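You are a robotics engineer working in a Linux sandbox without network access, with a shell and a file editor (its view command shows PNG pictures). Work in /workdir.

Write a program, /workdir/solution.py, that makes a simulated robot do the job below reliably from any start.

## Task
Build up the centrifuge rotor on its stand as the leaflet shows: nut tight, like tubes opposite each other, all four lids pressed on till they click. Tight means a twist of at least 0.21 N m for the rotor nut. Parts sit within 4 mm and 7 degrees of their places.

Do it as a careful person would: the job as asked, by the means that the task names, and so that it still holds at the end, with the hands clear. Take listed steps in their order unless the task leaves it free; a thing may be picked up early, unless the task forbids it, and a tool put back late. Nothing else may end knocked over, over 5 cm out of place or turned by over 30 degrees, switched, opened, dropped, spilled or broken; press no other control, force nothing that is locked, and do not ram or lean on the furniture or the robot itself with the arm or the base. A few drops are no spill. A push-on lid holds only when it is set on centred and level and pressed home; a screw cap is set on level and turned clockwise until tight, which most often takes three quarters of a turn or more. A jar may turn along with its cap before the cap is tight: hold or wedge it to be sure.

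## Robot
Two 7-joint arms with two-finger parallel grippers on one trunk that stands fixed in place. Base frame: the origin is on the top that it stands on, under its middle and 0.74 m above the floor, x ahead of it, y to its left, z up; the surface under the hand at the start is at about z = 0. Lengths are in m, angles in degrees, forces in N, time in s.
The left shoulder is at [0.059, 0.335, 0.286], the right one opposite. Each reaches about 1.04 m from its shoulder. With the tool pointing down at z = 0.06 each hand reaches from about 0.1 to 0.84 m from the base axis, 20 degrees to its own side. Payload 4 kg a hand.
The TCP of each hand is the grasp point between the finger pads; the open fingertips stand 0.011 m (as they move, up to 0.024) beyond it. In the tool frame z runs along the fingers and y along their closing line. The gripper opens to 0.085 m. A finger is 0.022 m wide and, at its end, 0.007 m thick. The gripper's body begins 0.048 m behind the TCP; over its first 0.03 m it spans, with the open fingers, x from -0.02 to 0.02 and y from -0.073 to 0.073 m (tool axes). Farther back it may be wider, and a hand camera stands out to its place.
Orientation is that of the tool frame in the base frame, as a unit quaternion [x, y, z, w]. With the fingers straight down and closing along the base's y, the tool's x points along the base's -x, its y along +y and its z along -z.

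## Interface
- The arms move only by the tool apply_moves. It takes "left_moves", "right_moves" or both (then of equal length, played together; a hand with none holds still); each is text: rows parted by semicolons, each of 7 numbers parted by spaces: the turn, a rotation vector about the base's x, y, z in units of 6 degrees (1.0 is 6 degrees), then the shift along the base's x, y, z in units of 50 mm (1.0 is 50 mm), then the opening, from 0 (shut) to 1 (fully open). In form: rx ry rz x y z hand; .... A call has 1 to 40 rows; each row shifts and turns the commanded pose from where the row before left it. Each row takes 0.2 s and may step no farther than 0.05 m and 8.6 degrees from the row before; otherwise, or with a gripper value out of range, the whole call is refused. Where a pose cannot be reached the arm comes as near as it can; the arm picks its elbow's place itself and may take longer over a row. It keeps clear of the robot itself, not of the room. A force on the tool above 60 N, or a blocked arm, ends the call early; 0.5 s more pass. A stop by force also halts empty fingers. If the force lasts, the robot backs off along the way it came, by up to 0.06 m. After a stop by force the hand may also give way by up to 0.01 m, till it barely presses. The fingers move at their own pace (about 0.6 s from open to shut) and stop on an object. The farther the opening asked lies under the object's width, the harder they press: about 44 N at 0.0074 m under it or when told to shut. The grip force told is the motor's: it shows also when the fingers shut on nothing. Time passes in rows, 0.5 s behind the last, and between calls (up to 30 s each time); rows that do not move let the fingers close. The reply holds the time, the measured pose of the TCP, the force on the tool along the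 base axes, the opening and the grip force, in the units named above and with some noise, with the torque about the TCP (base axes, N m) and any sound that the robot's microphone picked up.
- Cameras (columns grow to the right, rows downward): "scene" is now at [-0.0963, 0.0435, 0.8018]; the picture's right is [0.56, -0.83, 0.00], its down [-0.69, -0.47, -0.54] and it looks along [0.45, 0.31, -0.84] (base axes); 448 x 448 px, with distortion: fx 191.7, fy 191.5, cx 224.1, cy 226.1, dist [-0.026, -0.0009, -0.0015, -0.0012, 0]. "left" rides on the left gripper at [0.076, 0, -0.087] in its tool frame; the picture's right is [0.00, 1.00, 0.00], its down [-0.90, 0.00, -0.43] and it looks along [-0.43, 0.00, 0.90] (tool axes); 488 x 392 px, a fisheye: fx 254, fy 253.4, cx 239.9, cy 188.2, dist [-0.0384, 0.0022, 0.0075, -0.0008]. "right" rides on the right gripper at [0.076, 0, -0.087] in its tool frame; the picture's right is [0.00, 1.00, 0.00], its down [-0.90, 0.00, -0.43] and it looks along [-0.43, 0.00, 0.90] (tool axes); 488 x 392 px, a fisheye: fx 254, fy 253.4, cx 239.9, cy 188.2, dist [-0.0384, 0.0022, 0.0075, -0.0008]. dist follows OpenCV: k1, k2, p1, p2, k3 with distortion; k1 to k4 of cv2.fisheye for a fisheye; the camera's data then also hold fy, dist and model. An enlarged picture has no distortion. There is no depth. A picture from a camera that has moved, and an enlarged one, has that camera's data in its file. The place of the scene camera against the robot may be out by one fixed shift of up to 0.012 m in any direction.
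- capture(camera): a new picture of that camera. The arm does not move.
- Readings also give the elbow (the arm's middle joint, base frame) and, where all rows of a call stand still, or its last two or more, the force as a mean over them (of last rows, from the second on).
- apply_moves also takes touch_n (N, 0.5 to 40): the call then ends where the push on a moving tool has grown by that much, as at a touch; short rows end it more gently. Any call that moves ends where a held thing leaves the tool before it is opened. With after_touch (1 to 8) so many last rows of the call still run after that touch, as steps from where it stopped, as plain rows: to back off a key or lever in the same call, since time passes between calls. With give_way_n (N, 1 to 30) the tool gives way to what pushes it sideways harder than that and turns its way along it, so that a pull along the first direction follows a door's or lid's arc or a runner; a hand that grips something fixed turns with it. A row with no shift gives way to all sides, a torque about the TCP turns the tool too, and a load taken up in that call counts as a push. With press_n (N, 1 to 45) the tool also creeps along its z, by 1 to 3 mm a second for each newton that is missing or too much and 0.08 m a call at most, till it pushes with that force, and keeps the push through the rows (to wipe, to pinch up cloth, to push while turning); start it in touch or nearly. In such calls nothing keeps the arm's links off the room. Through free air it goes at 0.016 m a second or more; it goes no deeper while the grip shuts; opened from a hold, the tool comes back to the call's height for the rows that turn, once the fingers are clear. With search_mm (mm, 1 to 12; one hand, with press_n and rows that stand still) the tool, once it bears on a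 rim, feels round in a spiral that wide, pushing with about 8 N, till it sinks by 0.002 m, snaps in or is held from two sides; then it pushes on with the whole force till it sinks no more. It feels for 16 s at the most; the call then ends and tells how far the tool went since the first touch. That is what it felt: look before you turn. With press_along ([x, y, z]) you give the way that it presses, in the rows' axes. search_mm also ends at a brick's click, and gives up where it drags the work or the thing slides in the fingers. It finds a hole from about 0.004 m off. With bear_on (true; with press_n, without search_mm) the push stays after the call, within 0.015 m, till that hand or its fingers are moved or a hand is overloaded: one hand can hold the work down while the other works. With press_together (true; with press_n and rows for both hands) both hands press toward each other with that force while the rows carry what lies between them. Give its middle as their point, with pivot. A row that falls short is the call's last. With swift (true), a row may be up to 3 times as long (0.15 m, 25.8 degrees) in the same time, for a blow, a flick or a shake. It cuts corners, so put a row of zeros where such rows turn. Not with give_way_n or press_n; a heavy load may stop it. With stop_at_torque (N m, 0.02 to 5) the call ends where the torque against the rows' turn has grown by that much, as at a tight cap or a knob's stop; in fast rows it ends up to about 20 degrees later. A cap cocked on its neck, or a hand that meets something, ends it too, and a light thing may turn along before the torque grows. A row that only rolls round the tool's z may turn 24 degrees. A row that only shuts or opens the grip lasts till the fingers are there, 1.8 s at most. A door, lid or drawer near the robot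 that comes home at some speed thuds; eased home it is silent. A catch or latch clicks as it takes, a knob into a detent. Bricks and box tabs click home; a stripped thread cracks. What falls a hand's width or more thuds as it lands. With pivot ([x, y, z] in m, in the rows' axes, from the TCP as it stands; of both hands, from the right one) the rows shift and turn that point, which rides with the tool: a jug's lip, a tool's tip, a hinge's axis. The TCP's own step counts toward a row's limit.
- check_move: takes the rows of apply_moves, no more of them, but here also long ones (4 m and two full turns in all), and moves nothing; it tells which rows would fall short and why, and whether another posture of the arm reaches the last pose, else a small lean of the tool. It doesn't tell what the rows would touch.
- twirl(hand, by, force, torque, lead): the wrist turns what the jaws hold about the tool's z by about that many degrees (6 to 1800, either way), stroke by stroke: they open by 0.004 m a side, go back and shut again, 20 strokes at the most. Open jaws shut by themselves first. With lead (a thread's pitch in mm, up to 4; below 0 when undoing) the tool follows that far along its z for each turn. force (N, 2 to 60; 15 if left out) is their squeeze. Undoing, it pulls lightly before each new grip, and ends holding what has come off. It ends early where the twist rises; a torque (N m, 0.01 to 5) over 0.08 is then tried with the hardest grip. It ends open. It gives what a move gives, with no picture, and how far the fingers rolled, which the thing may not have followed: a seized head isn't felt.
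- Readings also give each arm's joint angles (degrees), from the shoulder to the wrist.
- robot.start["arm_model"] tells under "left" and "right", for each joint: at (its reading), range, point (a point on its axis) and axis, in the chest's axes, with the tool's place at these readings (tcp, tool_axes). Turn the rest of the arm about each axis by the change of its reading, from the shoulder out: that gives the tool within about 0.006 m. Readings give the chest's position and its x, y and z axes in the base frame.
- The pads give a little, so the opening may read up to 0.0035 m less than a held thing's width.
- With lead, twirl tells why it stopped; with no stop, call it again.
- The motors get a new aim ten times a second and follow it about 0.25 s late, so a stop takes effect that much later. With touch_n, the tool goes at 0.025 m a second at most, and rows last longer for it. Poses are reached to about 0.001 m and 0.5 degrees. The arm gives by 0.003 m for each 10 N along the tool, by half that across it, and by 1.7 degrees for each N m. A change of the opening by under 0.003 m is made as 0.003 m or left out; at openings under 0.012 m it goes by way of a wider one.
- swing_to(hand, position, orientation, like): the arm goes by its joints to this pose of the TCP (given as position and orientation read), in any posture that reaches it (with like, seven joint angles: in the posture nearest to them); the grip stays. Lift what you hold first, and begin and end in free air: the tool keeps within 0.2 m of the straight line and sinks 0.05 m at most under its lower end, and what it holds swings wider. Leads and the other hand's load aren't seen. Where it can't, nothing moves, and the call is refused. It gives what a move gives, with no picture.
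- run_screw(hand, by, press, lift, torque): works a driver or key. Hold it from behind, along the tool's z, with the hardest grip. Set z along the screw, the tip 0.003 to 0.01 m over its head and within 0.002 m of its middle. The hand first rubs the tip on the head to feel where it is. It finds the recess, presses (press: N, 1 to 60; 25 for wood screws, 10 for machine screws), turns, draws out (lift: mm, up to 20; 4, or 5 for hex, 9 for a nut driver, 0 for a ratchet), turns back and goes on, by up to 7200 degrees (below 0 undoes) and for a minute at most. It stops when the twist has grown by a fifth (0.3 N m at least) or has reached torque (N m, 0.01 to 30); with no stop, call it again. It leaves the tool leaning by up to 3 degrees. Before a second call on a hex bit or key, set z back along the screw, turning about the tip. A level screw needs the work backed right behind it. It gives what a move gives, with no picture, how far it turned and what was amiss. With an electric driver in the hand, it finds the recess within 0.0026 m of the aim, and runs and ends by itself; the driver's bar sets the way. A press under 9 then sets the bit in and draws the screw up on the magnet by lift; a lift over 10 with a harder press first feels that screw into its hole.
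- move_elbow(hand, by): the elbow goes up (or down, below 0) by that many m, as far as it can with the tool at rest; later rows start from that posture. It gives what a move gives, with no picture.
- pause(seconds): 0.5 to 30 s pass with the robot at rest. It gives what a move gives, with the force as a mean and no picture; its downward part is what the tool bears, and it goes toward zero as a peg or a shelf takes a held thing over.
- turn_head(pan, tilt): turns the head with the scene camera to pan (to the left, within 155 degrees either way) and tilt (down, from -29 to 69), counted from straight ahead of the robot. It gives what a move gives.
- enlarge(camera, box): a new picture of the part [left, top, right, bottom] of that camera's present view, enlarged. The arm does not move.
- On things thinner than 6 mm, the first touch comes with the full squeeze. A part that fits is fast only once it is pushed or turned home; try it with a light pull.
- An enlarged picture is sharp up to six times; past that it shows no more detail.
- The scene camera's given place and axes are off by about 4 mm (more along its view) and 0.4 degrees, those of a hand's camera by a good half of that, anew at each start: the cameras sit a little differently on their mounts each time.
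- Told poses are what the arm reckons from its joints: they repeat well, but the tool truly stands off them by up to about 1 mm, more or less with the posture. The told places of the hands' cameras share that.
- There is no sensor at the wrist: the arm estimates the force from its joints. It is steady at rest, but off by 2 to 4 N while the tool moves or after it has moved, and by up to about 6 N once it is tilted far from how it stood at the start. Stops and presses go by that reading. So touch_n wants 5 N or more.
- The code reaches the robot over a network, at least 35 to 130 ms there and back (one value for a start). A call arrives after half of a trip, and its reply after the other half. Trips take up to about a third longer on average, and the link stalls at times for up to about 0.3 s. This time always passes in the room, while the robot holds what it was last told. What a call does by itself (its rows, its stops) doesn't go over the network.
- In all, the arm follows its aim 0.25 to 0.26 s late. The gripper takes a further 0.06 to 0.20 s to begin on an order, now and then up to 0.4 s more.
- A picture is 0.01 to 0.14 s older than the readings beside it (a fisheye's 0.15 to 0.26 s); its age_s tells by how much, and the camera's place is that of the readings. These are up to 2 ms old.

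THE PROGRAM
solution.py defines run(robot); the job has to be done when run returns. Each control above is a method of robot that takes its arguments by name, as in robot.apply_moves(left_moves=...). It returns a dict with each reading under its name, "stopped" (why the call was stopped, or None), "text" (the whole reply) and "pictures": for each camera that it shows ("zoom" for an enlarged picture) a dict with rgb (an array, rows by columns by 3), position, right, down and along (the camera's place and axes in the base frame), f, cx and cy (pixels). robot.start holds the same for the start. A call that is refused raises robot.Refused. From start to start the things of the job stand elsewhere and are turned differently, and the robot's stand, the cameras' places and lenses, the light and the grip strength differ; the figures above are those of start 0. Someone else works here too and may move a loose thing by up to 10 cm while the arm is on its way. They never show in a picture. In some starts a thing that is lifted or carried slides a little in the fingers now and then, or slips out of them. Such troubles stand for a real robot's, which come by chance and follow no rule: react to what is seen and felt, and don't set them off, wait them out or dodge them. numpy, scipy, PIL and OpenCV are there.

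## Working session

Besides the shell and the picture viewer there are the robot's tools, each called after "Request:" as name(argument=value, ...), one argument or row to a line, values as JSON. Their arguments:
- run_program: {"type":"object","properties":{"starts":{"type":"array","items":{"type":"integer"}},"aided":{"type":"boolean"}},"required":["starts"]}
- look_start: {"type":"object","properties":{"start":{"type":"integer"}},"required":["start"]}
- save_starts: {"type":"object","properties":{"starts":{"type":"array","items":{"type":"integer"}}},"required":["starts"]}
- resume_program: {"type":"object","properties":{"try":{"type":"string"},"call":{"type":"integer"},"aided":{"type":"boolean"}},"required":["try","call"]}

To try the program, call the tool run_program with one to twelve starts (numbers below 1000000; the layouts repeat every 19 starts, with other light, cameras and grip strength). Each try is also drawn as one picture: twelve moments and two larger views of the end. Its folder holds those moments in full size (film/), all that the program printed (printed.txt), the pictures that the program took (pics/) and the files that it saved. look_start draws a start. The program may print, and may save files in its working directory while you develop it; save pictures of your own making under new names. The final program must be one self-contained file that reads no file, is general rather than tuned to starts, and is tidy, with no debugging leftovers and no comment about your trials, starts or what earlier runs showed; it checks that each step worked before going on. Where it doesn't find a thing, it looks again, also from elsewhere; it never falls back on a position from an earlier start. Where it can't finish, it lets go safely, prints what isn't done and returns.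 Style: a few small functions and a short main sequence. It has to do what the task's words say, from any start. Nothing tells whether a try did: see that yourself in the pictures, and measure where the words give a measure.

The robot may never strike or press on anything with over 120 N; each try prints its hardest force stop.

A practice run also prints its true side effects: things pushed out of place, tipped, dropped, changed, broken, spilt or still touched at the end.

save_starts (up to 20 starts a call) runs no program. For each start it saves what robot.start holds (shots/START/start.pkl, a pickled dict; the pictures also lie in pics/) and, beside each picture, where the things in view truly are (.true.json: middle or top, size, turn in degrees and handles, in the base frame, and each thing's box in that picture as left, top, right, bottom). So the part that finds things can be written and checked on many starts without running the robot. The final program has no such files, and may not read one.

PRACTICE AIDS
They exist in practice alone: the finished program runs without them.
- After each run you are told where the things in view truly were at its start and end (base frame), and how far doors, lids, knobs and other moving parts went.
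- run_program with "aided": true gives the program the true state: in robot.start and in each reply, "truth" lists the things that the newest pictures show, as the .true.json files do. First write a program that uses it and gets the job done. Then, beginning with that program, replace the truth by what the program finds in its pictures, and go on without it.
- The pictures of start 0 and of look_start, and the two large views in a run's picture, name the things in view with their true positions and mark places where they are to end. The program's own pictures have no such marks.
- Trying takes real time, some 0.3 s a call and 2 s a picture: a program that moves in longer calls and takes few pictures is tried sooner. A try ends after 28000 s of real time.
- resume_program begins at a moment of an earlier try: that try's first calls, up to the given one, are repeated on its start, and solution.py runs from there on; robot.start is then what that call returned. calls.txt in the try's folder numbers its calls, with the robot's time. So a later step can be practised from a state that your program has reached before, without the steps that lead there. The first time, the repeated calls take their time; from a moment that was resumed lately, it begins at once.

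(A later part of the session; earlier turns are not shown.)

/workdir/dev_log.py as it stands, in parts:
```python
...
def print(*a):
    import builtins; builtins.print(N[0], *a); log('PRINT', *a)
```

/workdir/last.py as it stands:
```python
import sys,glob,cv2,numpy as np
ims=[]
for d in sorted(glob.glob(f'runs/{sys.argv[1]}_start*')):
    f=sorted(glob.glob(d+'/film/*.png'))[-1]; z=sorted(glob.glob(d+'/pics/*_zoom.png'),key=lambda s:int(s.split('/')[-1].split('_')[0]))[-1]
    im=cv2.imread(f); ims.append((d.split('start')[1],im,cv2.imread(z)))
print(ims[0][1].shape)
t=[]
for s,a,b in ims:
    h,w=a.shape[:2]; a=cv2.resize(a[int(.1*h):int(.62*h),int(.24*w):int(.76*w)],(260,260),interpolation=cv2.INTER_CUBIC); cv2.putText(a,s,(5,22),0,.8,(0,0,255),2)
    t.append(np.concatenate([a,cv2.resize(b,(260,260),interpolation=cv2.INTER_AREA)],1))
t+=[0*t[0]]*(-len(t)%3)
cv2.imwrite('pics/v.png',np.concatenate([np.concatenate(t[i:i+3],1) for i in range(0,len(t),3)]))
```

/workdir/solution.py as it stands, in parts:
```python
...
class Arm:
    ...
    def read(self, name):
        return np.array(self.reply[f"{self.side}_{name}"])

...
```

View /workdir/pics/v2.png

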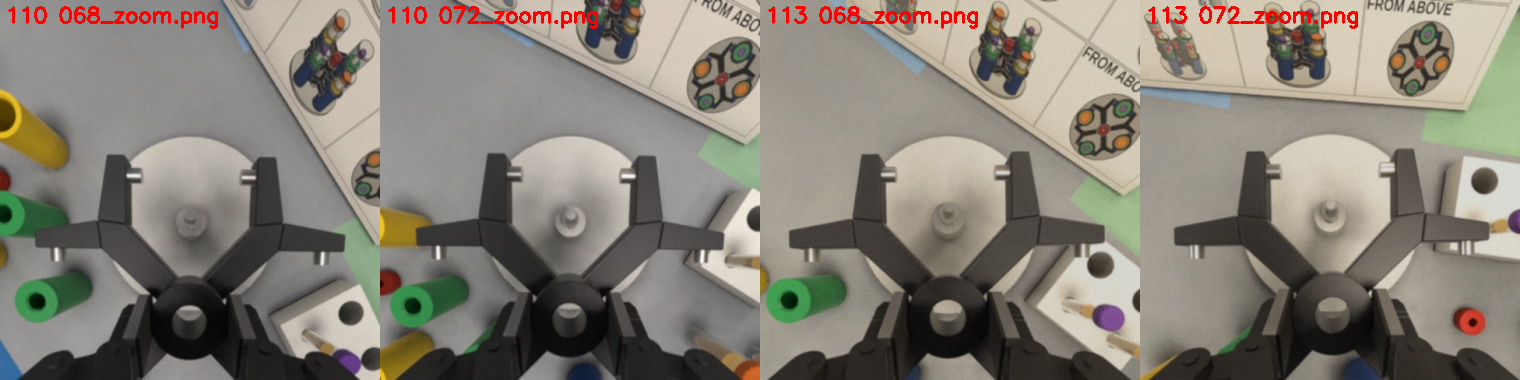

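View /workdir/pics/v.png

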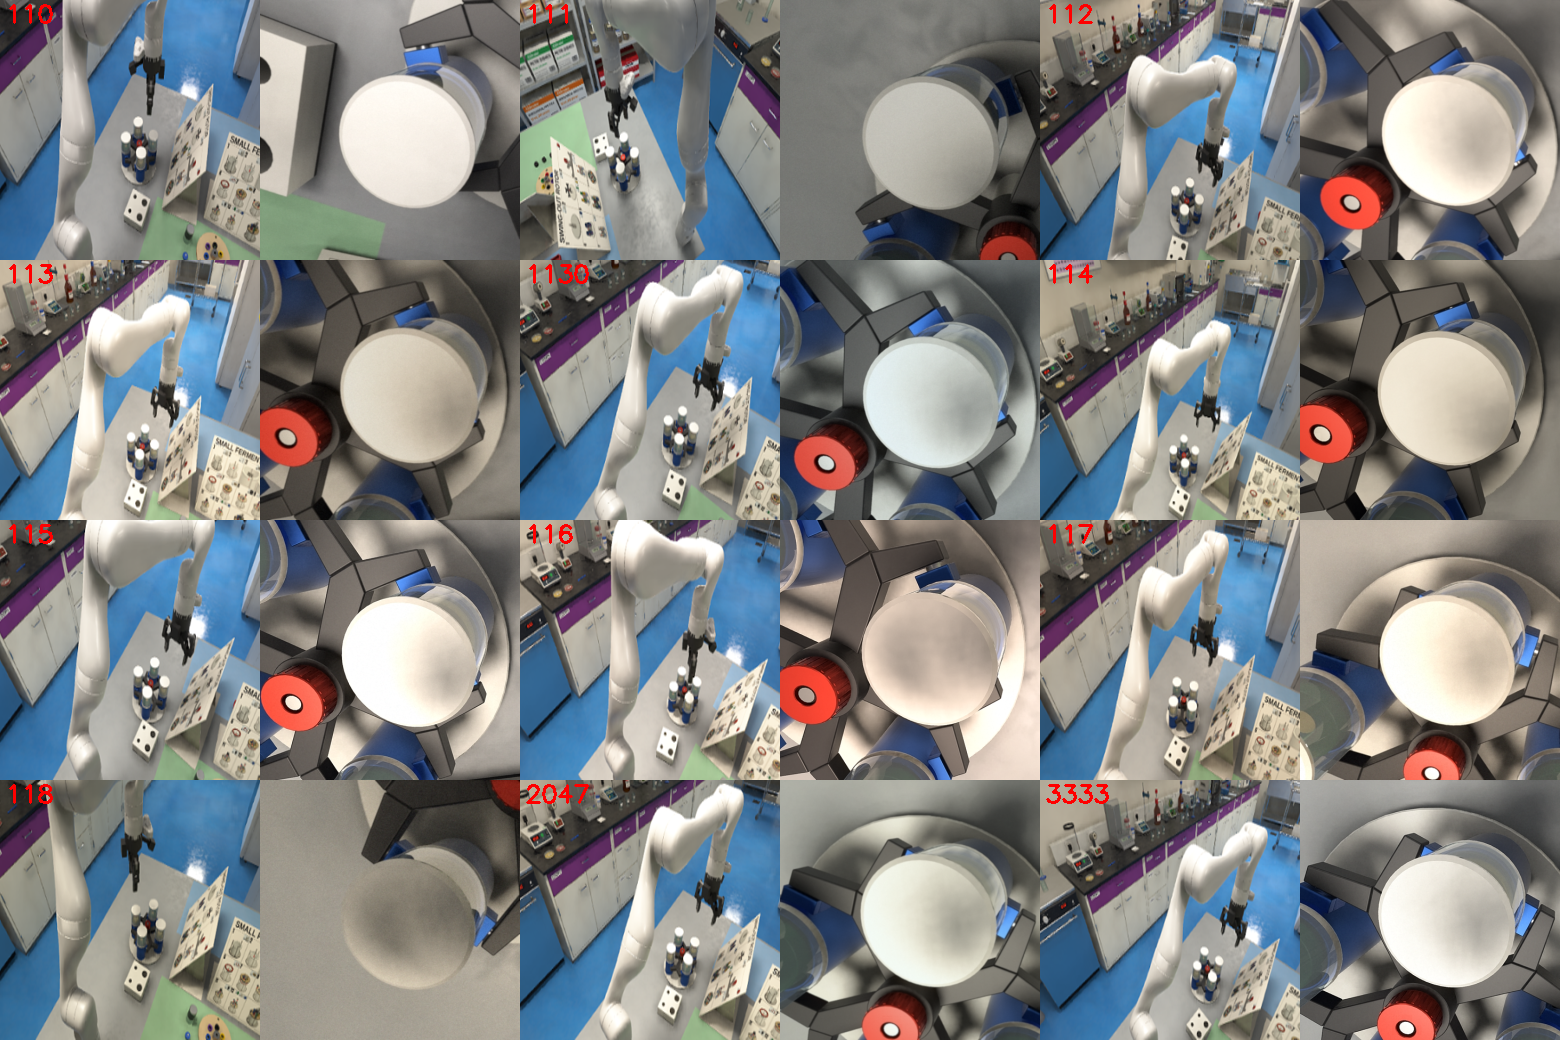

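Request:
run_program(
  starts=[40017,51234,62981,73456,84210,95873,106543,217890,328461,439027,540118,651999],
)

```text
start 40017: the program ran to its end; ended at 1388 s after 674 calls; force stops 0; side effects: none; picture: runs/039_start40017/film.png
truly, at the start (base frame, m): rotor stand middle [0.602, 0.292, 0.056], turned -174.0 degrees; rotor yoke middle [0.84, 0.262, 0.017], turned 176.0 degrees; rotor bucket middle [0.509, 0.51, 0.04], turned 4.0 degrees; wide tube adapter middle [0.63, 0.507, 0.044], turned -173.0 degrees; wide harvest tube middle [0.441, 0.342, 0.058], turned -68.0 degrees; rotor bucket middle [0.32, 0.457, 0.04], turned 99.0 degrees; narrow tube adapter middle [0.699, 0.458, 0.044], turned -150.0 degrees; narrow harvest tube middle [0.437, 0.265, 0.063], turned 175.0 degrees; rotor bucket middle [0.162, 0.325, 0.04], turned -179.0 degrees; wide tube adapter middle [0.965, 0.403, 0.044], turned -179.0 degrees; wide harvest tube middle [0.239, 0.33, 0.058], turned 3.0 degrees; rotor bucket middle [0.236, 0.403, 0.04], turned 0.0 degrees; narrow tube adapter middle [0.729, 0.551, 0.044], turned -8.0 degrees; narrow harvest tube middle [0.373, 0.27, 0.063], turned 175.0 degrees; rotor nut middle [0.445, 0.466, 0.009], turned 173.0 degrees; bucket lid middle [0.399, 0.546, 0.03], turned 3.0 degrees
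truly, at the end (base frame, m): rotor stand middle [0.602, 0.292, 0.056], turned -174.0 degrees; rotor yoke middle [0.602, 0.292, 0.078], turned 150.0 degrees; rotor bucket middle [0.642, 0.36, 0.053], turned -120.0 degrees; wide tube adapter middle [0.535, 0.331, 0.061], turned 169.0 degrees; rotor bucket middle [0.565, 0.224, 0.053], turned -120.0 degrees; narrow tube adapter middle [0.642, 0.359, 0.061], turned -150.0 degrees; narrow harvest tube middle [0.642, 0.359, 0.079], turned -175.0 degrees; rotor bucket middle [0.671, 0.254, 0.053], turned -30.0 degrees; wide tube adapter middle [0.671, 0.254, 0.061], turned -105.0 degrees; rotor bucket middle [0.534, 0.331, 0.053], turned 150.0 degrees; narrow tube adapter middle [0.566, 0.224, 0.061], turned -44.0 degrees; narrow harvest tube middle [0.566, 0.224, 0.079], turned 175.0 degrees; rotor nut middle [0.602, 0.292, 0.104], turned 104.0 degrees; bucket lid middle [0.642, 0.36, 0.116], turned -27.0 degrees; bucket lid middle [0.534, 0.331, 0.116], turned -114.0 degrees; bucket lid middle [0.565, 0.224, 0.116], turned 19.0 degrees
Looking again: the bucket has slipped out
Looking again: the hand fell short (None)
The rotor is built up.

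start 51234: the program ran to its end; ended at 1270 s after 626 calls; force stops 0; side effects: none; picture: runs/039_start51234/film.png
truly, at the start (base frame, m): rotor stand middle [0.571, 0.242, 0.056], turned 94.0 degrees; rotor yoke middle [0.811, 0.217, 0.017], turned 3.0 degrees; rotor bucket middle [0.403, 0.473, 0.04], turned -107.0 degrees; wide tube adapter middle [0.67, 0.404, 0.044], turned -163.0 degrees; wide harvest tube middle [0.282, 0.34, 0.058], turned 158.0 degrees; rotor bucket middle [0.23, 0.521, 0.04], turned 98.0 degrees; narrow tube adapter middle [0.844, 0.373, 0.044], turned 157.0 degrees; narrow harvest tube middle [0.39, 0.217, 0.063], turned -175.0 degrees; rotor bucket middle [0.359, 0.375, 0.04], turned 94.0 degrees; wide tube adapter middle [0.581, 0.431, 0.044], turned -112.0 degrees; wide harvest tube middle [0.409, 0.303, 0.058], turned 112.0 degrees; rotor bucket middle [0.163, 0.223, 0.04], turned -15.0 degrees; narrow tube adapter middle [0.489, 0.412, 0.044], turned 167.0 degrees; narrow harvest tube middle [0.326, 0.211, 0.063], turned -175.0 degrees; rotor nut middle [0.774, 0.363, 0.009], turned 67.0 degrees; bucket lid middle [0.205, 0.42, 0.03], turned 35.0 degrees
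truly, at the end (base frame, m): rotor stand middle [0.571, 0.242, 0.056], turned 94.0 degrees; rotor yoke middle [0.571, 0.242, 0.078], turned 20.0 degrees; rotor bucket middle [0.645, 0.268, 0.053], turned 20.0 degrees; wide tube adapter middle [0.597, 0.168, 0.061], turned 173.0 degrees; wide harvest tube middle [0.597, 0.167, 0.079], turned 38.0 degrees; rotor bucket middle [0.498, 0.215, 0.053], turned -160.0 degrees; narrow tube adapter middle [0.499, 0.216, 0.061], turned -168.0 degrees; rotor bucket middle [0.545, 0.315, 0.053], turned -70.0 degrees; wide tube adapter middle [0.545, 0.315, 0.061], turned -133.0 degrees; rotor bucket middle [0.597, 0.168, 0.053], turned -70.0 degrees; narrow tube adapter middle [0.646, 0.267, 0.061], turned 149.0 degrees; narrow harvest tube middle [0.499, 0.215, 0.079], turned 175.0 degrees; rotor nut middle [0.571, 0.242, 0.104], turned 54.0 degrees; bucket lid middle [0.545, 0.315, 0.116], turned -86.0 degrees; bucket lid middle [0.498, 0.215, 0.116], turned -92.0 degrees; bucket lid middle [0.597, 0.168, 0.115], turned 51.0 degrees
Looking again: the bucket did not go in
The rotor is built up.

start 62981: the program ran to its end; ended at 1159 s after 596 calls; force stops 0; side effects: none; picture: runs/039_start62981/film.png
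truly, at the start (base frame, m): rotor stand middle [0.59, 0.313, 0.056], turned 178.0 degrees; rotor yoke middle [0.834, 0.264, 0.017], turned -176.0 degrees; rotor bucket middle [0.34, 0.435, 0.04], turned -72.0 degrees; wide tube adapter middle [0.759, 0.422, 0.044], turned -114.0 degrees; wide harvest tube middle [0.364, 0.355, 0.058], turned -46.0 degrees; rotor bucket middle [0.461, 0.489, 0.04], turned 170.0 degrees; narrow tube adapter middle [0.593, 0.486, 0.044], turned 123.0 degrees; narrow harvest tube middle [0.407, 0.254, 0.063], turned 180.0 degrees; rotor bucket middle [0.238, 0.201, 0.04], turned -91.0 degrees; wide tube adapter middle [0.687, 0.563, 0.044], turned -145.0 degrees; wide harvest tube middle [0.278, 0.336, 0.058], turned -174.0 degrees; rotor bucket middle [0.171, 0.342, 0.04], turned 97.0 degrees; narrow tube adapter middle [0.682, 0.469, 0.044], turned 0.0 degrees; narrow harvest tube middle [0.343, 0.254, 0.063], turned 180.0 degrees; rotor nut middle [0.763, 0.503, 0.009], turned -99.0 degrees; bucket lid middle [0.479, 0.591, 0.03], turned -162.0 degrees
truly, at the end (base frame, m): rotor stand middle [0.59, 0.313, 0.056], turned 178.0 degrees; rotor yoke middle [0.59, 0.313, 0.078], turned 150.0 degrees; rotor bucket middle [0.629, 0.381, 0.053], turned -120.0 degrees; wide tube adapter middle [0.552, 0.246, 0.061], turned -134.0 degrees; rotor bucket middle [0.658, 0.274, 0.053], turned 150.0 degrees; narrow tube adapter middle [0.659, 0.273, 0.061], turned 91.0 degrees; rotor bucket middle [0.523, 0.353, 0.053], turned 151.0 degrees; wide harvest tube middle [0.552, 0.246, 0.079], turned 66.0 degrees; rotor bucket middle [0.551, 0.246, 0.053], turned -120.0 degrees; narrow tube adapter middle [0.523, 0.354, 0.061], turned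 -10.0 degrees; narrow harvest tube middle [0.523, 0.354, 0.079], turned -159.0 degrees; rotor nut middle [0.59, 0.313, 0.104], turned -99.0 degrees; bucket lid middle [0.658, 0.274, 0.116], turned 168.0 degrees; bucket lid middle [0.523, 0.353, 0.116], turned -178.0 degrees; bucket lid middle [0.551, 0.246, 0.115], turned -10.0 degrees; bucket lid middle [0.629, 0.381, 0.116], turned 66.0 degrees
The rotor is built up.

start 73456: the program ran to its end; ended at 1255 s after 623 calls; force stops 0; side effects: none; picture: runs/039_start73456/film.png
truly, at the start (base frame, m): rotor stand middle [0.6, 0.32, 0.056], turned -180.0 degrees; rotor yoke middle [0.867, 0.284, 0.017], turned -179.0 degrees; rotor bucket middle [0.424, 0.554, 0.04], turned -21.0 degrees; wide tube adapter middle [0.766, 0.436, 0.044], turned -87.0 degrees; wide harvest tube middle [0.728, 0.168, 0.058], turned 90.0 degrees; rotor bucket middle [0.519, 0.559, 0.04], turned -172.0 degrees; narrow tube adapter middle [0.611, 0.518, 0.044], turned 78.0 degrees; narrow harvest tube middle [0.38, 0.313, 0.063], turned -164.0 degrees; rotor bucket middle [0.37, 0.437, 0.04], turned 7.0 degrees; wide tube adapter middle [0.838, 0.569, 0.044], turned -149.0 degrees; wide harvest tube middle [0.178, 0.25, 0.058], turned 85.0 degrees; rotor bucket middle [0.192, 0.336, 0.04], turned -14.0 degrees; narrow tube adapter middle [0.744, 0.51, 0.044], turned -140.0 degrees; narrow harvest tube middle [0.319, 0.296, 0.063], turned -164.0 degrees; rotor nut middle [0.678, 0.577, 0.009], turned 78.0 degrees; bucket lid middle [0.229, 0.541, 0.03], turned 177.0 degrees
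truly, at the end (base frame, m): rotor stand middle [0.6, 0.32, 0.056], turned -180.0 degrees; rotor yoke middle [0.6, 0.32, 0.078], turned -130.0 degrees; rotor bucket middle [0.551, 0.259, 0.053], turned -130.0 degrees; wide tube adapter middle [0.541, 0.37, 0.061], turned -119.0 degrees; rotor bucket middle [0.651, 0.38, 0.053], turned -130.0 degrees; narrow tube adapter middle [0.651, 0.379, 0.061], turned 57.0 degrees; rotor bucket middle [0.541, 0.37, 0.053], turned 140.0 degrees; wide tube adapter middle [0.659, 0.269, 0.061], turned 163.0 degrees; rotor bucket middle [0.66, 0.27, 0.053], turned 140.0 degrees; narrow tube adapter middle [0.551, 0.259, 0.061], turned -141.0 degrees; narrow harvest tube middle [0.551, 0.26, 0.079], turned -164.0 degrees; rotor nut middle [0.6, 0.32, 0.104], turned 50.0 degrees; bucket lid middle [0.651, 0.38, 0.116], turned 57.0 degrees; bucket lid middle [0.551, 0.259, 0.116], turned 12.0 degrees; bucket lid middle [0.66, 0.27, 0.116], turned -9.0 degrees; bucket lid middle [0.541, 0.37, 0.116], turned -89.0 degrees
Looking again: swing_to was refused: it found no way there; nothing moved
The rotor is built up.

start 84210: the program ran to its end; ended at 1517 s after 715 calls; force stops 0; side effects: none; picture: runs/039_start84210/film.png
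truly, at the start (base frame, m): rotor stand middle [0.6, 0.32, 0.056], turned -180.0 degrees; rotor yoke middle [0.867, 0.284, 0.017], turned -179.0 degrees; rotor bucket middle [0.424, 0.554, 0.04], turned -21.0 degrees; wide tube adapter middle [0.766, 0.436, 0.044], turned -87.0 degrees; wide harvest tube middle [0.728, 0.168, 0.058], turned 90.0 degrees; rotor bucket middle [0.519, 0.559, 0.04], turned -172.0 degrees; narrow tube adapter middle [0.611, 0.518, 0.044], turned 78.0 degrees; narrow harvest tube middle [0.38, 0.313, 0.063], turned -164.0 degrees; rotor bucket middle [0.37, 0.437, 0.04], turned 7.0 degrees; wide tube adapter middle [0.838, 0.569, 0.044], turned -149.0 degrees; wide harvest tube middle [0.178, 0.25, 0.058], turned 85.0 degrees; rotor bucket middle [0.192, 0.336, 0.04], turned -14.0 degrees; narrow tube adapter middle [0.744, 0.51, 0.044], turned -140.0 degrees; narrow harvest tube middle [0.319, 0.296, 0.063], turned -164.0 degrees; rotor nut middle [0.678, 0.577, 0.009], turned 78.0 degrees; bucket lid middle [0.229, 0.541, 0.03], turned 177.0 degrees
truly, at the end (base frame, m): rotor stand middle [0.6, 0.32, 0.056], turned -180.0 degrees; rotor yoke middle [0.6, 0.32, 0.078], turned 130.0 degrees; rotor bucket middle [0.661, 0.37, 0.053], turned -140.0 degrees; wide tube adapter middle [0.651, 0.262, 0.061], turned -109.0 degrees; rotor bucket middle [0.541, 0.269, 0.053], turned 40.0 degrees; narrow tube adapter middle [0.542, 0.27, 0.061], turned 46.0 degrees; narrow harvest tube middle [0.542, 0.27, 0.079], turned -174.0 degrees; rotor bucket middle [0.651, 0.261, 0.053], turned -50.0 degrees; wide tube adapter middle [0.551, 0.379, 0.061], turned 143.0 degrees; rotor bucket middle [0.551, 0.38, 0.053], turned 130.0 degrees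; narrow tube adapter middle [0.661, 0.371, 0.061], turned -122.0 degrees; rotor nut middle [0.6, 0.32, 0.104], turned 55.0 degrees; bucket lid middle [0.541, 0.27, 0.116], turned 56.0 degrees; bucket lid middle [0.661, 0.37, 0.116], turned 27.0 degrees; bucket lid middle [0.551, 0.38, 0.116], turned -13.0 degrees; bucket lid middle [0.651, 0.261, 0.116], turned -129.0 degrees
Looking again: the yoke has slipped out
Looking again: the yoke is not between the fingers
Looking again: swing_to was refused: it found no way there; nothing moved
The rotor is built up.

start 95873: the program ran to its end; ended at 1311 s after 660 calls; force stops 0; side effects: none; picture: runs/039_start95873/film.png
truly, at the start (base frame, m): rotor stand middle [0.593, 0.275, 0.056], turned -177.0 degrees; rotor yoke middle [0.872, 0.277, 0.017], turned 159.0 degrees; rotor bucket middle [0.519, 0.463, 0.04], turned -70.0 degrees; wide tube adapter middle [0.999, 0.454, 0.044], turned 56.0 degrees; wide harvest tube middle [0.283, 0.176, 0.058], turned -133.0 degrees; rotor bucket middle [0.37, 0.479, 0.04], turned -83.0 degrees; narrow tube adapter middle [0.659, 0.436, 0.044], turned -62.0 degrees; narrow harvest tube middle [0.431, 0.263, 0.063], turned -179.0 degrees; rotor bucket middle [0.203, 0.302, 0.04], turned -96.0 degrees; wide tube adapter middle [0.747, 0.488, 0.044], turned 35.0 degrees; wide harvest tube middle [0.175, 0.396, 0.058], turned 45.0 degrees; rotor bucket middle [0.298, 0.359, 0.04], turned 147.0 degrees; narrow tube adapter middle [0.566, 0.558, 0.044], turned 92.0 degrees; narrow harvest tube middle [0.367, 0.261, 0.063], turned -179.0 degrees; rotor nut middle [0.401, 0.367, 0.009], turned 90.0 degrees; bucket lid middle [0.456, 0.558, 0.03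], turned -6.0 degrees
truly, at the end (base frame, m): rotor stand middle [0.593, 0.275, 0.056], turned -177.0 degrees; rotor yoke middle [0.593, 0.275, 0.078], turned 130.0 degrees; rotor bucket middle [0.654, 0.324, 0.053], turned -140.0 degrees; wide tube adapter middle [0.645, 0.215, 0.061], turned -30.0 degrees; rotor bucket middle [0.534, 0.225, 0.053], turned -140.0 degrees; narrow tube adapter middle [0.534, 0.225, 0.061], turned -84.0 degrees; rotor bucket middle [0.645, 0.215, 0.053], turned 130.0 degrees; wide harvest tube middle [0.646, 0.214, 0.079], turned -75.0 degrees; rotor bucket middle [0.544, 0.334, 0.053], turned -50.0 degrees; narrow tube adapter middle [0.654, 0.324, 0.061], turned 79.0 degrees; narrow harvest tube middle [0.534, 0.226, 0.079], turned -179.0 degrees; rotor nut middle [0.593, 0.275, 0.104], turned 24.0 degrees; bucket lid middle [0.654, 0.324, 0.116], turned -35.0 degrees; bucket lid middle [0.534, 0.225, 0.116], turned 45.0 degrees; bucket lid middle [0.544, 0.334, 0.116], turned -117.0 degrees; bucket lid middle [0.645, 0.215, 0.115], turned 32.0 degrees
Looking again: the wide adapter has slipped out
The rotor is built up.

start 106543: the program ran to its end; ended at 1361 s after 657 calls; force stops 0; side effects: none; picture: runs/039_start106543/film.png
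truly, at the start (base frame, m): rotor stand middle [0.571, 0.242, 0.056], turned 94.0 degrees; rotor yoke middle [0.811, 0.217, 0.017], turned 3.0 degrees; rotor bucket middle [0.403, 0.473, 0.04], turned -107.0 degrees; wide tube adapter middle [0.67, 0.404, 0.044], turned -163.0 degrees; wide harvest tube middle [0.282, 0.34, 0.058], turned 158.0 degrees; rotor bucket middle [0.23, 0.521, 0.04], turned 98.0 degrees; narrow tube adapter middle [0.844, 0.373, 0.044], turned 157.0 degrees; narrow harvest tube middle [0.39, 0.217, 0.063], turned -175.0 degrees; rotor bucket middle [0.359, 0.375, 0.04], turned 94.0 degrees; wide tube adapter middle [0.581, 0.431, 0.044], turned -112.0 degrees; wide harvest tube middle [0.409, 0.303, 0.058], turned 112.0 degrees; rotor bucket middle [0.163, 0.223, 0.04], turned -15.0 degrees; narrow tube adapter middle [0.489, 0.412, 0.044], turned 167.0 degrees; narrow harvest tube middle [0.326, 0.211, 0.063], turned -175.0 degrees; rotor nut middle [0.774, 0.363, 0.009], turned 67.0 degrees; bucket lid middle [0.205, 0.42, 0.03], turned 35.0 degrees
truly, at the end (base frame, m): rotor stand middle [0.571, 0.242, 0.056], turned 94.0 degrees; rotor yoke middle [0.57, 0.242, 0.078], turned 40.0 degrees; rotor bucket middle [0.631, 0.292, 0.053], turned -140.0 degrees; wide tube adapter middle [0.621, 0.182, 0.061], turned 169.0 degrees; wide harvest tube middle [0.622, 0.182, 0.079], turned 38.0 degrees; rotor bucket middle [0.521, 0.302, 0.053], turned 130.0 degrees; narrow tube adapter middle [0.512, 0.192, 0.061], turned -167.0 degrees; rotor bucket middle [0.511, 0.192, 0.053], turned 40.0 degrees; wide tube adapter middle [0.522, 0.302, 0.061], turned -124.0 degrees; wide harvest tube middle [0.522, 0.302, 0.079], turned 112.0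 degrees; rotor bucket middle [0.621, 0.182, 0.053], turned -50.0 degrees; narrow tube adapter middle [0.631, 0.293, 0.061], turned 157.0 degrees; narrow harvest tube middle [0.512, 0.193, 0.079], turned -175.0 degrees; rotor nut middle [0.571, 0.242, 0.104], turned 52.0 degrees; bucket lid middle [0.521, 0.302, 0.116], turned -85.0 degrees; bucket lid middle [0.511, 0.192, 0.116], turned -92.0 degrees
Looking again: the yoke is not between the fingers
The rotor is built up.

start 217890: the program ran to its end; ended at 1189 s after 610 calls; force stops 0; side effects: none; picture: runs/039_start217890/film.png
truly, at the start (base frame, m): rotor stand middle [0.547, 0.249, 0.056], turned -173.0 degrees; rotor yoke middle [0.777, 0.217, 0.017], turned -179.0 degrees; rotor bucket middle [0.229, 0.506, 0.04], turned 79.0 degrees; wide tube adapter middle [0.781, 0.386, 0.044], turned -89.0 degrees; wide harvest tube middle [0.441, 0.41, 0.058], turned 11.0 degrees; rotor bucket middle [0.333, 0.478, 0.04], turned -172.0 degrees; narrow tube adapter middle [0.78, 0.498, 0.044], turned -48.0 degrees; narrow harvest tube middle [0.37, 0.248, 0.063], turned -172.0 degrees; rotor bucket middle [0.171, 0.299, 0.04], turned -102.0 degrees; wide tube adapter middle [0.891, 0.46, 0.044], turned -130.0 degrees; wide harvest tube middle [0.324, 0.35, 0.058], turned -55.0 degrees; rotor bucket middle [0.518, 0.431, 0.04], turned 92.0 degrees; narrow tube adapter middle [0.645, 0.433, 0.044], turned 46.0 degrees; narrow harvest tube middle [0.306, 0.239, 0.063], turned -172.0 degrees; rotor nut middle [0.704, 0.359, 0.009], turned 0.0 degrees; bucket lid middle [0.23, 0.421, 0.03], turned 18.0 degrees
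truly, at the end (base frame, m): rotor stand middle [0.547, 0.249, 0.056], turned -173.0 degrees; rotor yoke middle [0.547, 0.249, 0.078], turned -168.0 degrees; rotor bucket middle [0.533, 0.326, 0.053], turned -78.0 degrees; wide tube adapter middle [0.533, 0.327, 0.061], turned -107.0 degrees; wide harvest tube middle [0.534, 0.327, 0.079], turned 2.0 degrees; rotor bucket middle [0.47, 0.232, 0.053], turned -168.0 degrees; narrow tube adapter middle [0.47, 0.232, 0.061], turned -35.0 degrees; rotor bucket middle [0.563, 0.173, 0.053], turned 101.0 degrees; wide tube adapter middle [0.563, 0.173, 0.061], turned -110.0 degrees; wide harvest tube middle [0.564, 0.172, 0.079], turned -73.0 degrees; rotor bucket middle [0.624, 0.265, 0.053], turned 12.0 degrees; narrow tube adapter middle [0.624, 0.265, 0.061], turned 27.0 degrees; narrow harvest tube middle [0.471, 0.231, 0.079], turned -170.0 degrees; rotor nut middle [0.547, 0.249, 0.104], turned -3.0 degrees; bucket lid middle [0.533, 0.326, 0.116], turned -101.0 degrees; bucket lid middle [0.47, 0.232, 0.116], turned 72.0 degrees
The rotor is built up.

start 328461: the program ran to its end; ended at 1183 s after 616 calls; force stops 0; side effects: none; picture: runs/039_start328461/film.png
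truly, at the start (base frame, m): rotor stand middle [0.601, 0.307, 0.056], turned 173.0 degrees; rotor yoke middle [0.858, 0.369, 0.017], turned -169.0 degrees; rotor bucket middle [0.495, 0.58, 0.04], turned -13.0 degrees; wide tube adapter middle [0.608, 0.56, 0.044], turned 137.0 degrees; wide harvest tube middle [0.163, 0.335, 0.058], turned 7.0 degrees; rotor bucket middle [0.418, 0.455, 0.04], turned -83.0 degrees; narrow tube adapter middle [0.597, 0.49, 0.044], turned -85.0 degrees; narrow harvest tube middle [0.404, 0.237, 0.063], turned 171.0 degrees; rotor bucket middle [0.407, 0.55, 0.04], turned 93.0 degrees; wide tube adapter middle [0.807, 0.522, 0.044], turned 157.0 degrees; wide harvest tube middle [0.293, 0.516, 0.058], turned -26.0 degrees; rotor bucket middle [0.167, 0.457, 0.04], turned -63.0 degrees; narrow tube adapter middle [0.685, 0.604, 0.044], turned -46.0 degrees; narrow harvest tube middle [0.341, 0.247, 0.063], turned 171.0 degrees; rotor nut middle [0.445, 0.309, 0.009], turned 95.0 degrees; bucket lid middle [0.3, 0.438, 0.03], turned 68.0 degrees
truly, at the end (base frame, m): rotor stand middle [0.601, 0.307, 0.056], turned 173.0 degrees; rotor yoke middle [0.601, 0.307, 0.078], turned 150.0 degrees; wide harvest tube middle [0.562, 0.24, 0.079], turned 57.0 degrees; rotor bucket middle [0.641, 0.374, 0.053], turned 59.0 degrees; narrow tube adapter middle [0.669, 0.268, 0.061], turned -123.0 degrees; rotor bucket middle [0.534, 0.347, 0.053], turned 150.0 degrees; wide tube adapter middle [0.563, 0.24, 0.061], turned 166.0 degrees; rotor bucket middle [0.562, 0.239, 0.053], turned 60.0 degrees; narrow tube adapter middle [0.535, 0.346, 0.061], turned -66.0 degrees; narrow harvest tube middle [0.535, 0.346, 0.079], turned -169.0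 degrees; rotor nut middle [0.601, 0.307, 0.104], turned 58.0 degrees; bucket lid middle [0.534, 0.346, 0.116], turned -32.0 degrees; bucket lid middle [0.641, 0.374, 0.116], turned -174.0 degrees; bucket lid middle [0.669, 0.268, 0.116], turned -113.0 degrees; bucket lid middle [0.562, 0.24, 0.116], turned -77.0 degrees; rotor leaflet middle [0.675, 0.036, 0.133], turned -179.0 degrees
The rotor is built up.

start 439027: the program ran to its end; ended at 1332 s after 664 calls; force stops 0; side effects: none; picture: runs/039_start439027/film.png
truly, at the start (base frame, m): rotor stand middle [0.607, 0.322, 0.056], turned 176.0 degrees; rotor yoke middle [0.871, 0.264, 0.017], turned 165.0 degrees; rotor bucket middle [0.488, 0.514, 0.04], turned -11.0 degrees; wide tube adapter middle [0.893, 0.427, 0.044], turned -54.0 degrees; wide harvest tube middle [0.199, 0.303, 0.058], turned 115.0 degrees; rotor bucket middle [0.348, 0.456, 0.04], turned -87.0 degrees; narrow tube adapter middle [0.579, 0.524, 0.044], turned 55.0 degrees; narrow harvest tube middle [0.444, 0.264, 0.063], turned 172.0 degrees; rotor bucket middle [0.431, 0.42, 0.04], turned 1.0 degrees; wide tube adapter middle [0.463, 0.592, 0.044], turned -165.0 degrees; wide harvest tube middle [0.297, 0.286, 0.058], turned -171.0 degrees; rotor bucket middle [0.32, 0.38, 0.04], turned -90.0 degrees; narrow tube adapter middle [0.722, 0.544, 0.044], turned 156.0 degrees; narrow harvest tube middle [0.381, 0.273, 0.063], turned 172.0 degrees; rotor nut middle [0.3, 0.542, 0.009], turned -53.0 degrees; bucket lid middle [0.231, 0.434, 0.03], turned 55.0 degrees
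truly, at the end (base frame, m): rotor stand middle [0.607, 0.322, 0.056], turned 176.0 degrees; rotor yoke middle [0.607, 0.322, 0.078], turned 131.0 degrees; rotor bucket middle [0.667, 0.372, 0.053], turned -139.0 degrees; wide tube adapter middle [0.659, 0.262, 0.061], turned -12.0 degrees; rotor bucket middle [0.557, 0.381, 0.053], turned 131.0 degrees; narrow tube adapter middle [0.667, 0.372, 0.061], turned 36.0 degrees; rotor bucket middle [0.548, 0.27, 0.053], turned -139.0 degrees; rotor bucket middle [0.658, 0.263, 0.053], turned 131.0 degrees; narrow tube adapter middle [0.548, 0.27, 0.061], turned 127.0 degrees; narrow harvest tube middle [0.549, 0.27, 0.079], turned 173.0 degrees; rotor nut middle [0.607, 0.322, 0.104], turned 1.0 degrees; bucket lid middle [0.557, 0.381, 0.116], turned 145.0 degrees; bucket lid middle [0.667, 0.372, 0.116], turned -20.0 degrees; bucket lid middle [0.548, 0.27, 0.116], turned 53.0 degrees; bucket lid middle [0.658, 0.263, 0.116], turned -40.0 degrees; rotor leaflet middle [0.645, 0.042, 0.133], turned 179.0 degrees
Looking again: the bucket is not between the fingers
The rotor is built up.

start 540118: the program ran to its end; ended at 1387 s after 687 calls; force stops 0; side effects: none; picture: runs/039_start540118/film.png
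truly, at the start (base frame, m): rotor stand middle [0.61, 0.328, 0.056], turned -179.0 degrees; rotor yoke middle [0.879, 0.274, 0.017], turned -176.0 degrees; rotor bucket middle [0.354, 0.559, 0.04], turned -53.0 degrees; wide tube adapter middle [0.719, 0.56, 0.044], turned 138.0 degrees; wide harvest tube middle [0.308, 0.259, 0.058], turned -103.0 degrees; rotor bucket middle [0.462, 0.55, 0.04], turned -105.0 degrees; narrow tube adapter middle [0.801, 0.436, 0.044], turned -166.0 degrees; narrow harvest tube middle [0.447, 0.241, 0.063], turned 172.0 degrees; rotor bucket middle [0.451, 0.456, 0.04], turned 171.0 degrees; wide tube adapter middle [0.849, 0.518, 0.044], turned -29.0 degrees; wide harvest tube middle [0.308, 0.334, 0.058], turned -177.0 degrees; rotor bucket middle [0.328, 0.412, 0.04], turned -108.0 degrees; narrow tube adapter middle [0.571, 0.521, 0.044], turned 60.0 degrees; narrow harvest tube middle [0.384, 0.25, 0.063], turned 172.0 degrees; rotor nut middle [0.448, 0.357, 0.009], turned 148.0 degrees; bucket lid middle [0.218, 0.278, 0.03], turned -165.0 degrees
truly, at the end (base frame, m): rotor stand middle [0.611, 0.328, 0.056], turned -179.0 degrees; rotor yoke middle [0.61, 0.328, 0.078], turned -140.0 degrees; rotor bucket middle [0.67, 0.379, 0.053], turned 39.0 degrees; rotor bucket middle [0.561, 0.388, 0.053], turned -50.0 degrees; narrow tube adapter middle [0.552, 0.277, 0.061], turned -145.0 degrees; narrow harvest tube middle [0.672, 0.378, 0.079], turned -178.0 degrees; rotor bucket middle [0.552, 0.277, 0.053], turned 40.0 degrees; wide tube adapter middle [0.66, 0.268, 0.061], turned -68.0 degrees; rotor bucket middle [0.66, 0.269, 0.053], turned 130.0 degrees; narrow tube adapter middle [0.671, 0.378, 0.061], turned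 36.0 degrees; narrow harvest tube middle [0.552, 0.277, 0.079], turned 172.0 degrees; rotor nut middle [0.611, 0.328, 0.104], turned 168.0 degrees; bucket lid middle [0.552, 0.277, 0.116], turned 75.0 degrees; bucket lid middle [0.671, 0.379, 0.116], turned 86.0 degrees; bucket lid middle [0.561, 0.388, 0.116], turned 111.0 degrees; bucket lid middle [0.66, 0.268, 0.116], turned 179.0 degrees
Looking again: the bucket is not between the fingers
The rotor is built up.

start 651999: the program ran to its end; ended at 1411 s after 689 calls; force stops 0; side effects: none; picture: runs/039_start651999/film.png
truly, at the start (base frame, m): rotor stand middle [0.6, 0.324, 0.056], turned 179.0 degrees; rotor yoke middle [0.866, 0.288, 0.017], turned -71.0 degrees; rotor bucket middle [0.502, 0.48, 0.04], turned -90.0 degrees; wide tube adapter middle [0.597, 0.478, 0.044], turned -13.0 degrees; wide harvest tube middle [0.447, 0.412, 0.058], turned -117.0 degrees; rotor bucket middle [0.403, 0.518, 0.04], turned -123.0 degrees; narrow tube adapter middle [0.899, 0.459, 0.044], turned -171.0 degrees; narrow harvest tube middle [0.421, 0.305, 0.063], turned -173.0 degrees; rotor bucket middle [0.285, 0.514, 0.04], turned 91.0 degrees; wide tube adapter middle [0.614, 0.57, 0.044], turned -41.0 degrees; wide harvest tube middle [0.307, 0.169, 0.058], turned -174.0 degrees; rotor bucket middle [0.316, 0.402, 0.04], turned -94.0 degrees; narrow tube adapter middle [0.673, 0.481, 0.044], turned 86.0 degrees; narrow harvest tube middle [0.357, 0.297, 0.063], turned -173.0 degrees; rotor nut middle [0.392, 0.368, 0.009], turned -172.0 degrees; bucket lid middle [0.193, 0.427, 0.03], turned 143.0 degrees
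truly, at the end (base frame, m): rotor stand middle [0.6, 0.324, 0.056], turned 179.0 degrees; rotor yoke middle [0.6, 0.324, 0.078], turned -41.0 degrees; rotor bucket middle [0.549, 0.265, 0.053], turned -132.0 degrees; wide tube adapter middle [0.544, 0.377, 0.061], turned -26.0 degrees; rotor bucket middle [0.653, 0.382, 0.053], turned -131.0 degrees; narrow tube adapter middle [0.55, 0.265, 0.061], turned -132.0 degrees; rotor bucket middle [0.543, 0.376, 0.053], turned -41.0 degrees; wide tube adapter middle [0.66, 0.272, 0.061], turned -68.0 degrees; rotor bucket middle [0.66, 0.273, 0.053], turned 139.0 degrees; narrow tube adapter middle [0.654, 0.382, 0.061], turned 87.0 degrees; narrow harvest tube middle [0.551, 0.265, 0.079], turned -175.0 degrees; rotor nut middle [0.6, 0.324, 0.104], turned -93.0 degrees; bucket lid middle [0.543, 0.376, 0.116], turned -116.0 degrees; bucket lid middle [0.549, 0.265, 0.116], turned 46.0 degrees; bucket lid middle [0.66, 0.273, 0.115], turned -21.0 degrees; bucket lid middle [0.654, 0.382, 0.116], turned -31.0 degrees
Looking again: the hand fell short (stopped in row 2 (left hand): the force on the tool changed by as much as was asked; the commanded pose now lies on the row's line, as far along as the tool got)
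Looking again: the nut has slipped out
The rotor is built up.
```

```bash
cd /workdir && cmp solution.py final_v6.py && echo same && python last.py 039 && ls -la pics/v.png
```

```text
same
(400, 640, 3)
-rw-r--r-- 1 agent agent 2655838 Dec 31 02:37 pics/v.png
```

View /workdir/pics/v.png

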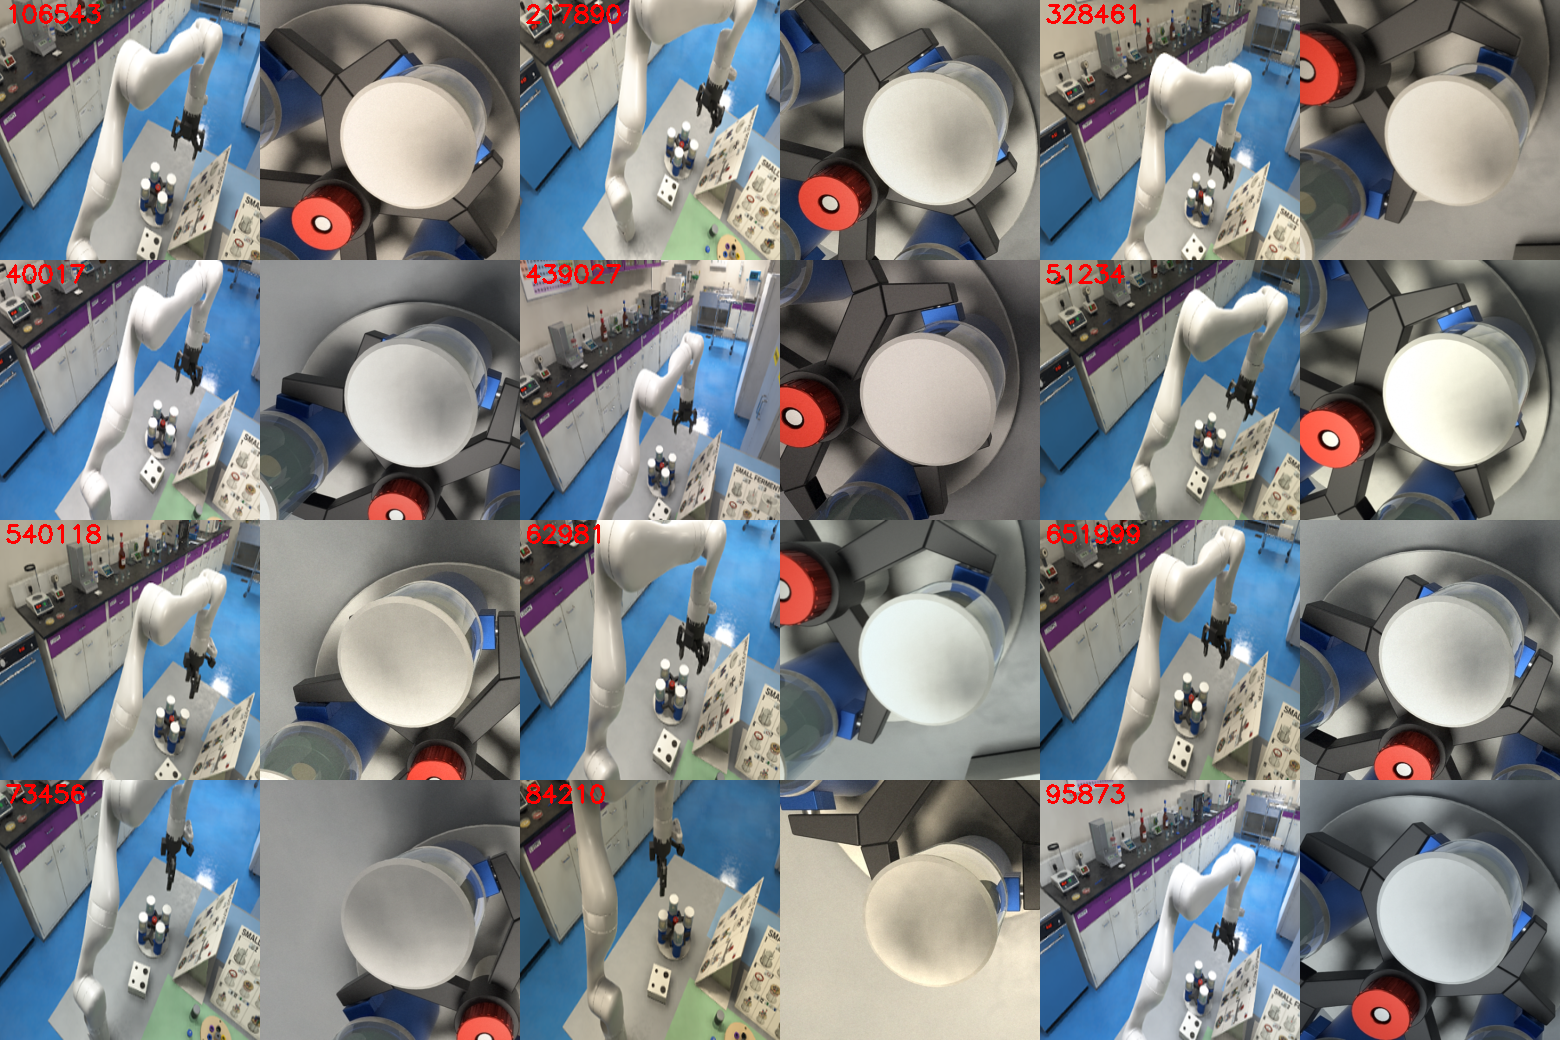

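```bash
cd /workdir && python -c "import ast;ast.parse(open('solution.py').read());print('ok')" && grep -nE "open\(|truth|pickle|imwrite|np\.load|np\.save" solution.py | head; grep -n "#" solution.py | head -60; sed -n '/^def run/,$p' solution.py
```

```text
ok
17:# ---------------------------------------------------------------- geometry
89:# ---------------------------------------------------------------- the arm
151:# ---------------------------------------------------------------- the parts
273:# ---------------------------------------------------------------- pictures
357:# ---------------------------------------------------------------- finding parts
553:# ---------------------------------------------------------------- the robot
647:# ---------------------------------------------------------------- choosing poses
650:PAD = 0.0105  # from the TCP to the middle of what the fingers cover when they hold something
745:# ---------------------------------------------------------------- looking over the bench
749:# For each kind: the height of its foot when it is home, and where it first meets the rotor.
971:# ---------------------------------------------------------------- taking parts
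1264:# ---------------------------------------------------------------- seating parts
1397:# ---------------------------------------------------------------- making parts fast
1448:# ---------------------------------------------------------------- the job
def run(robot):
    arms = [Arm(robot, side) for side in ("left", "right")][::1 if robot.start["head pan, tilt"][0] > 0 else -1]
    bench = find_bench(*arms) or find_bench(*arms[::-1])
    for done, step in enumerate(STEPS):
        if not bench or not fit_part(bench, *step):
            return give_up(bench, STEPS[done:])
    print("The rotor is built up.")
```

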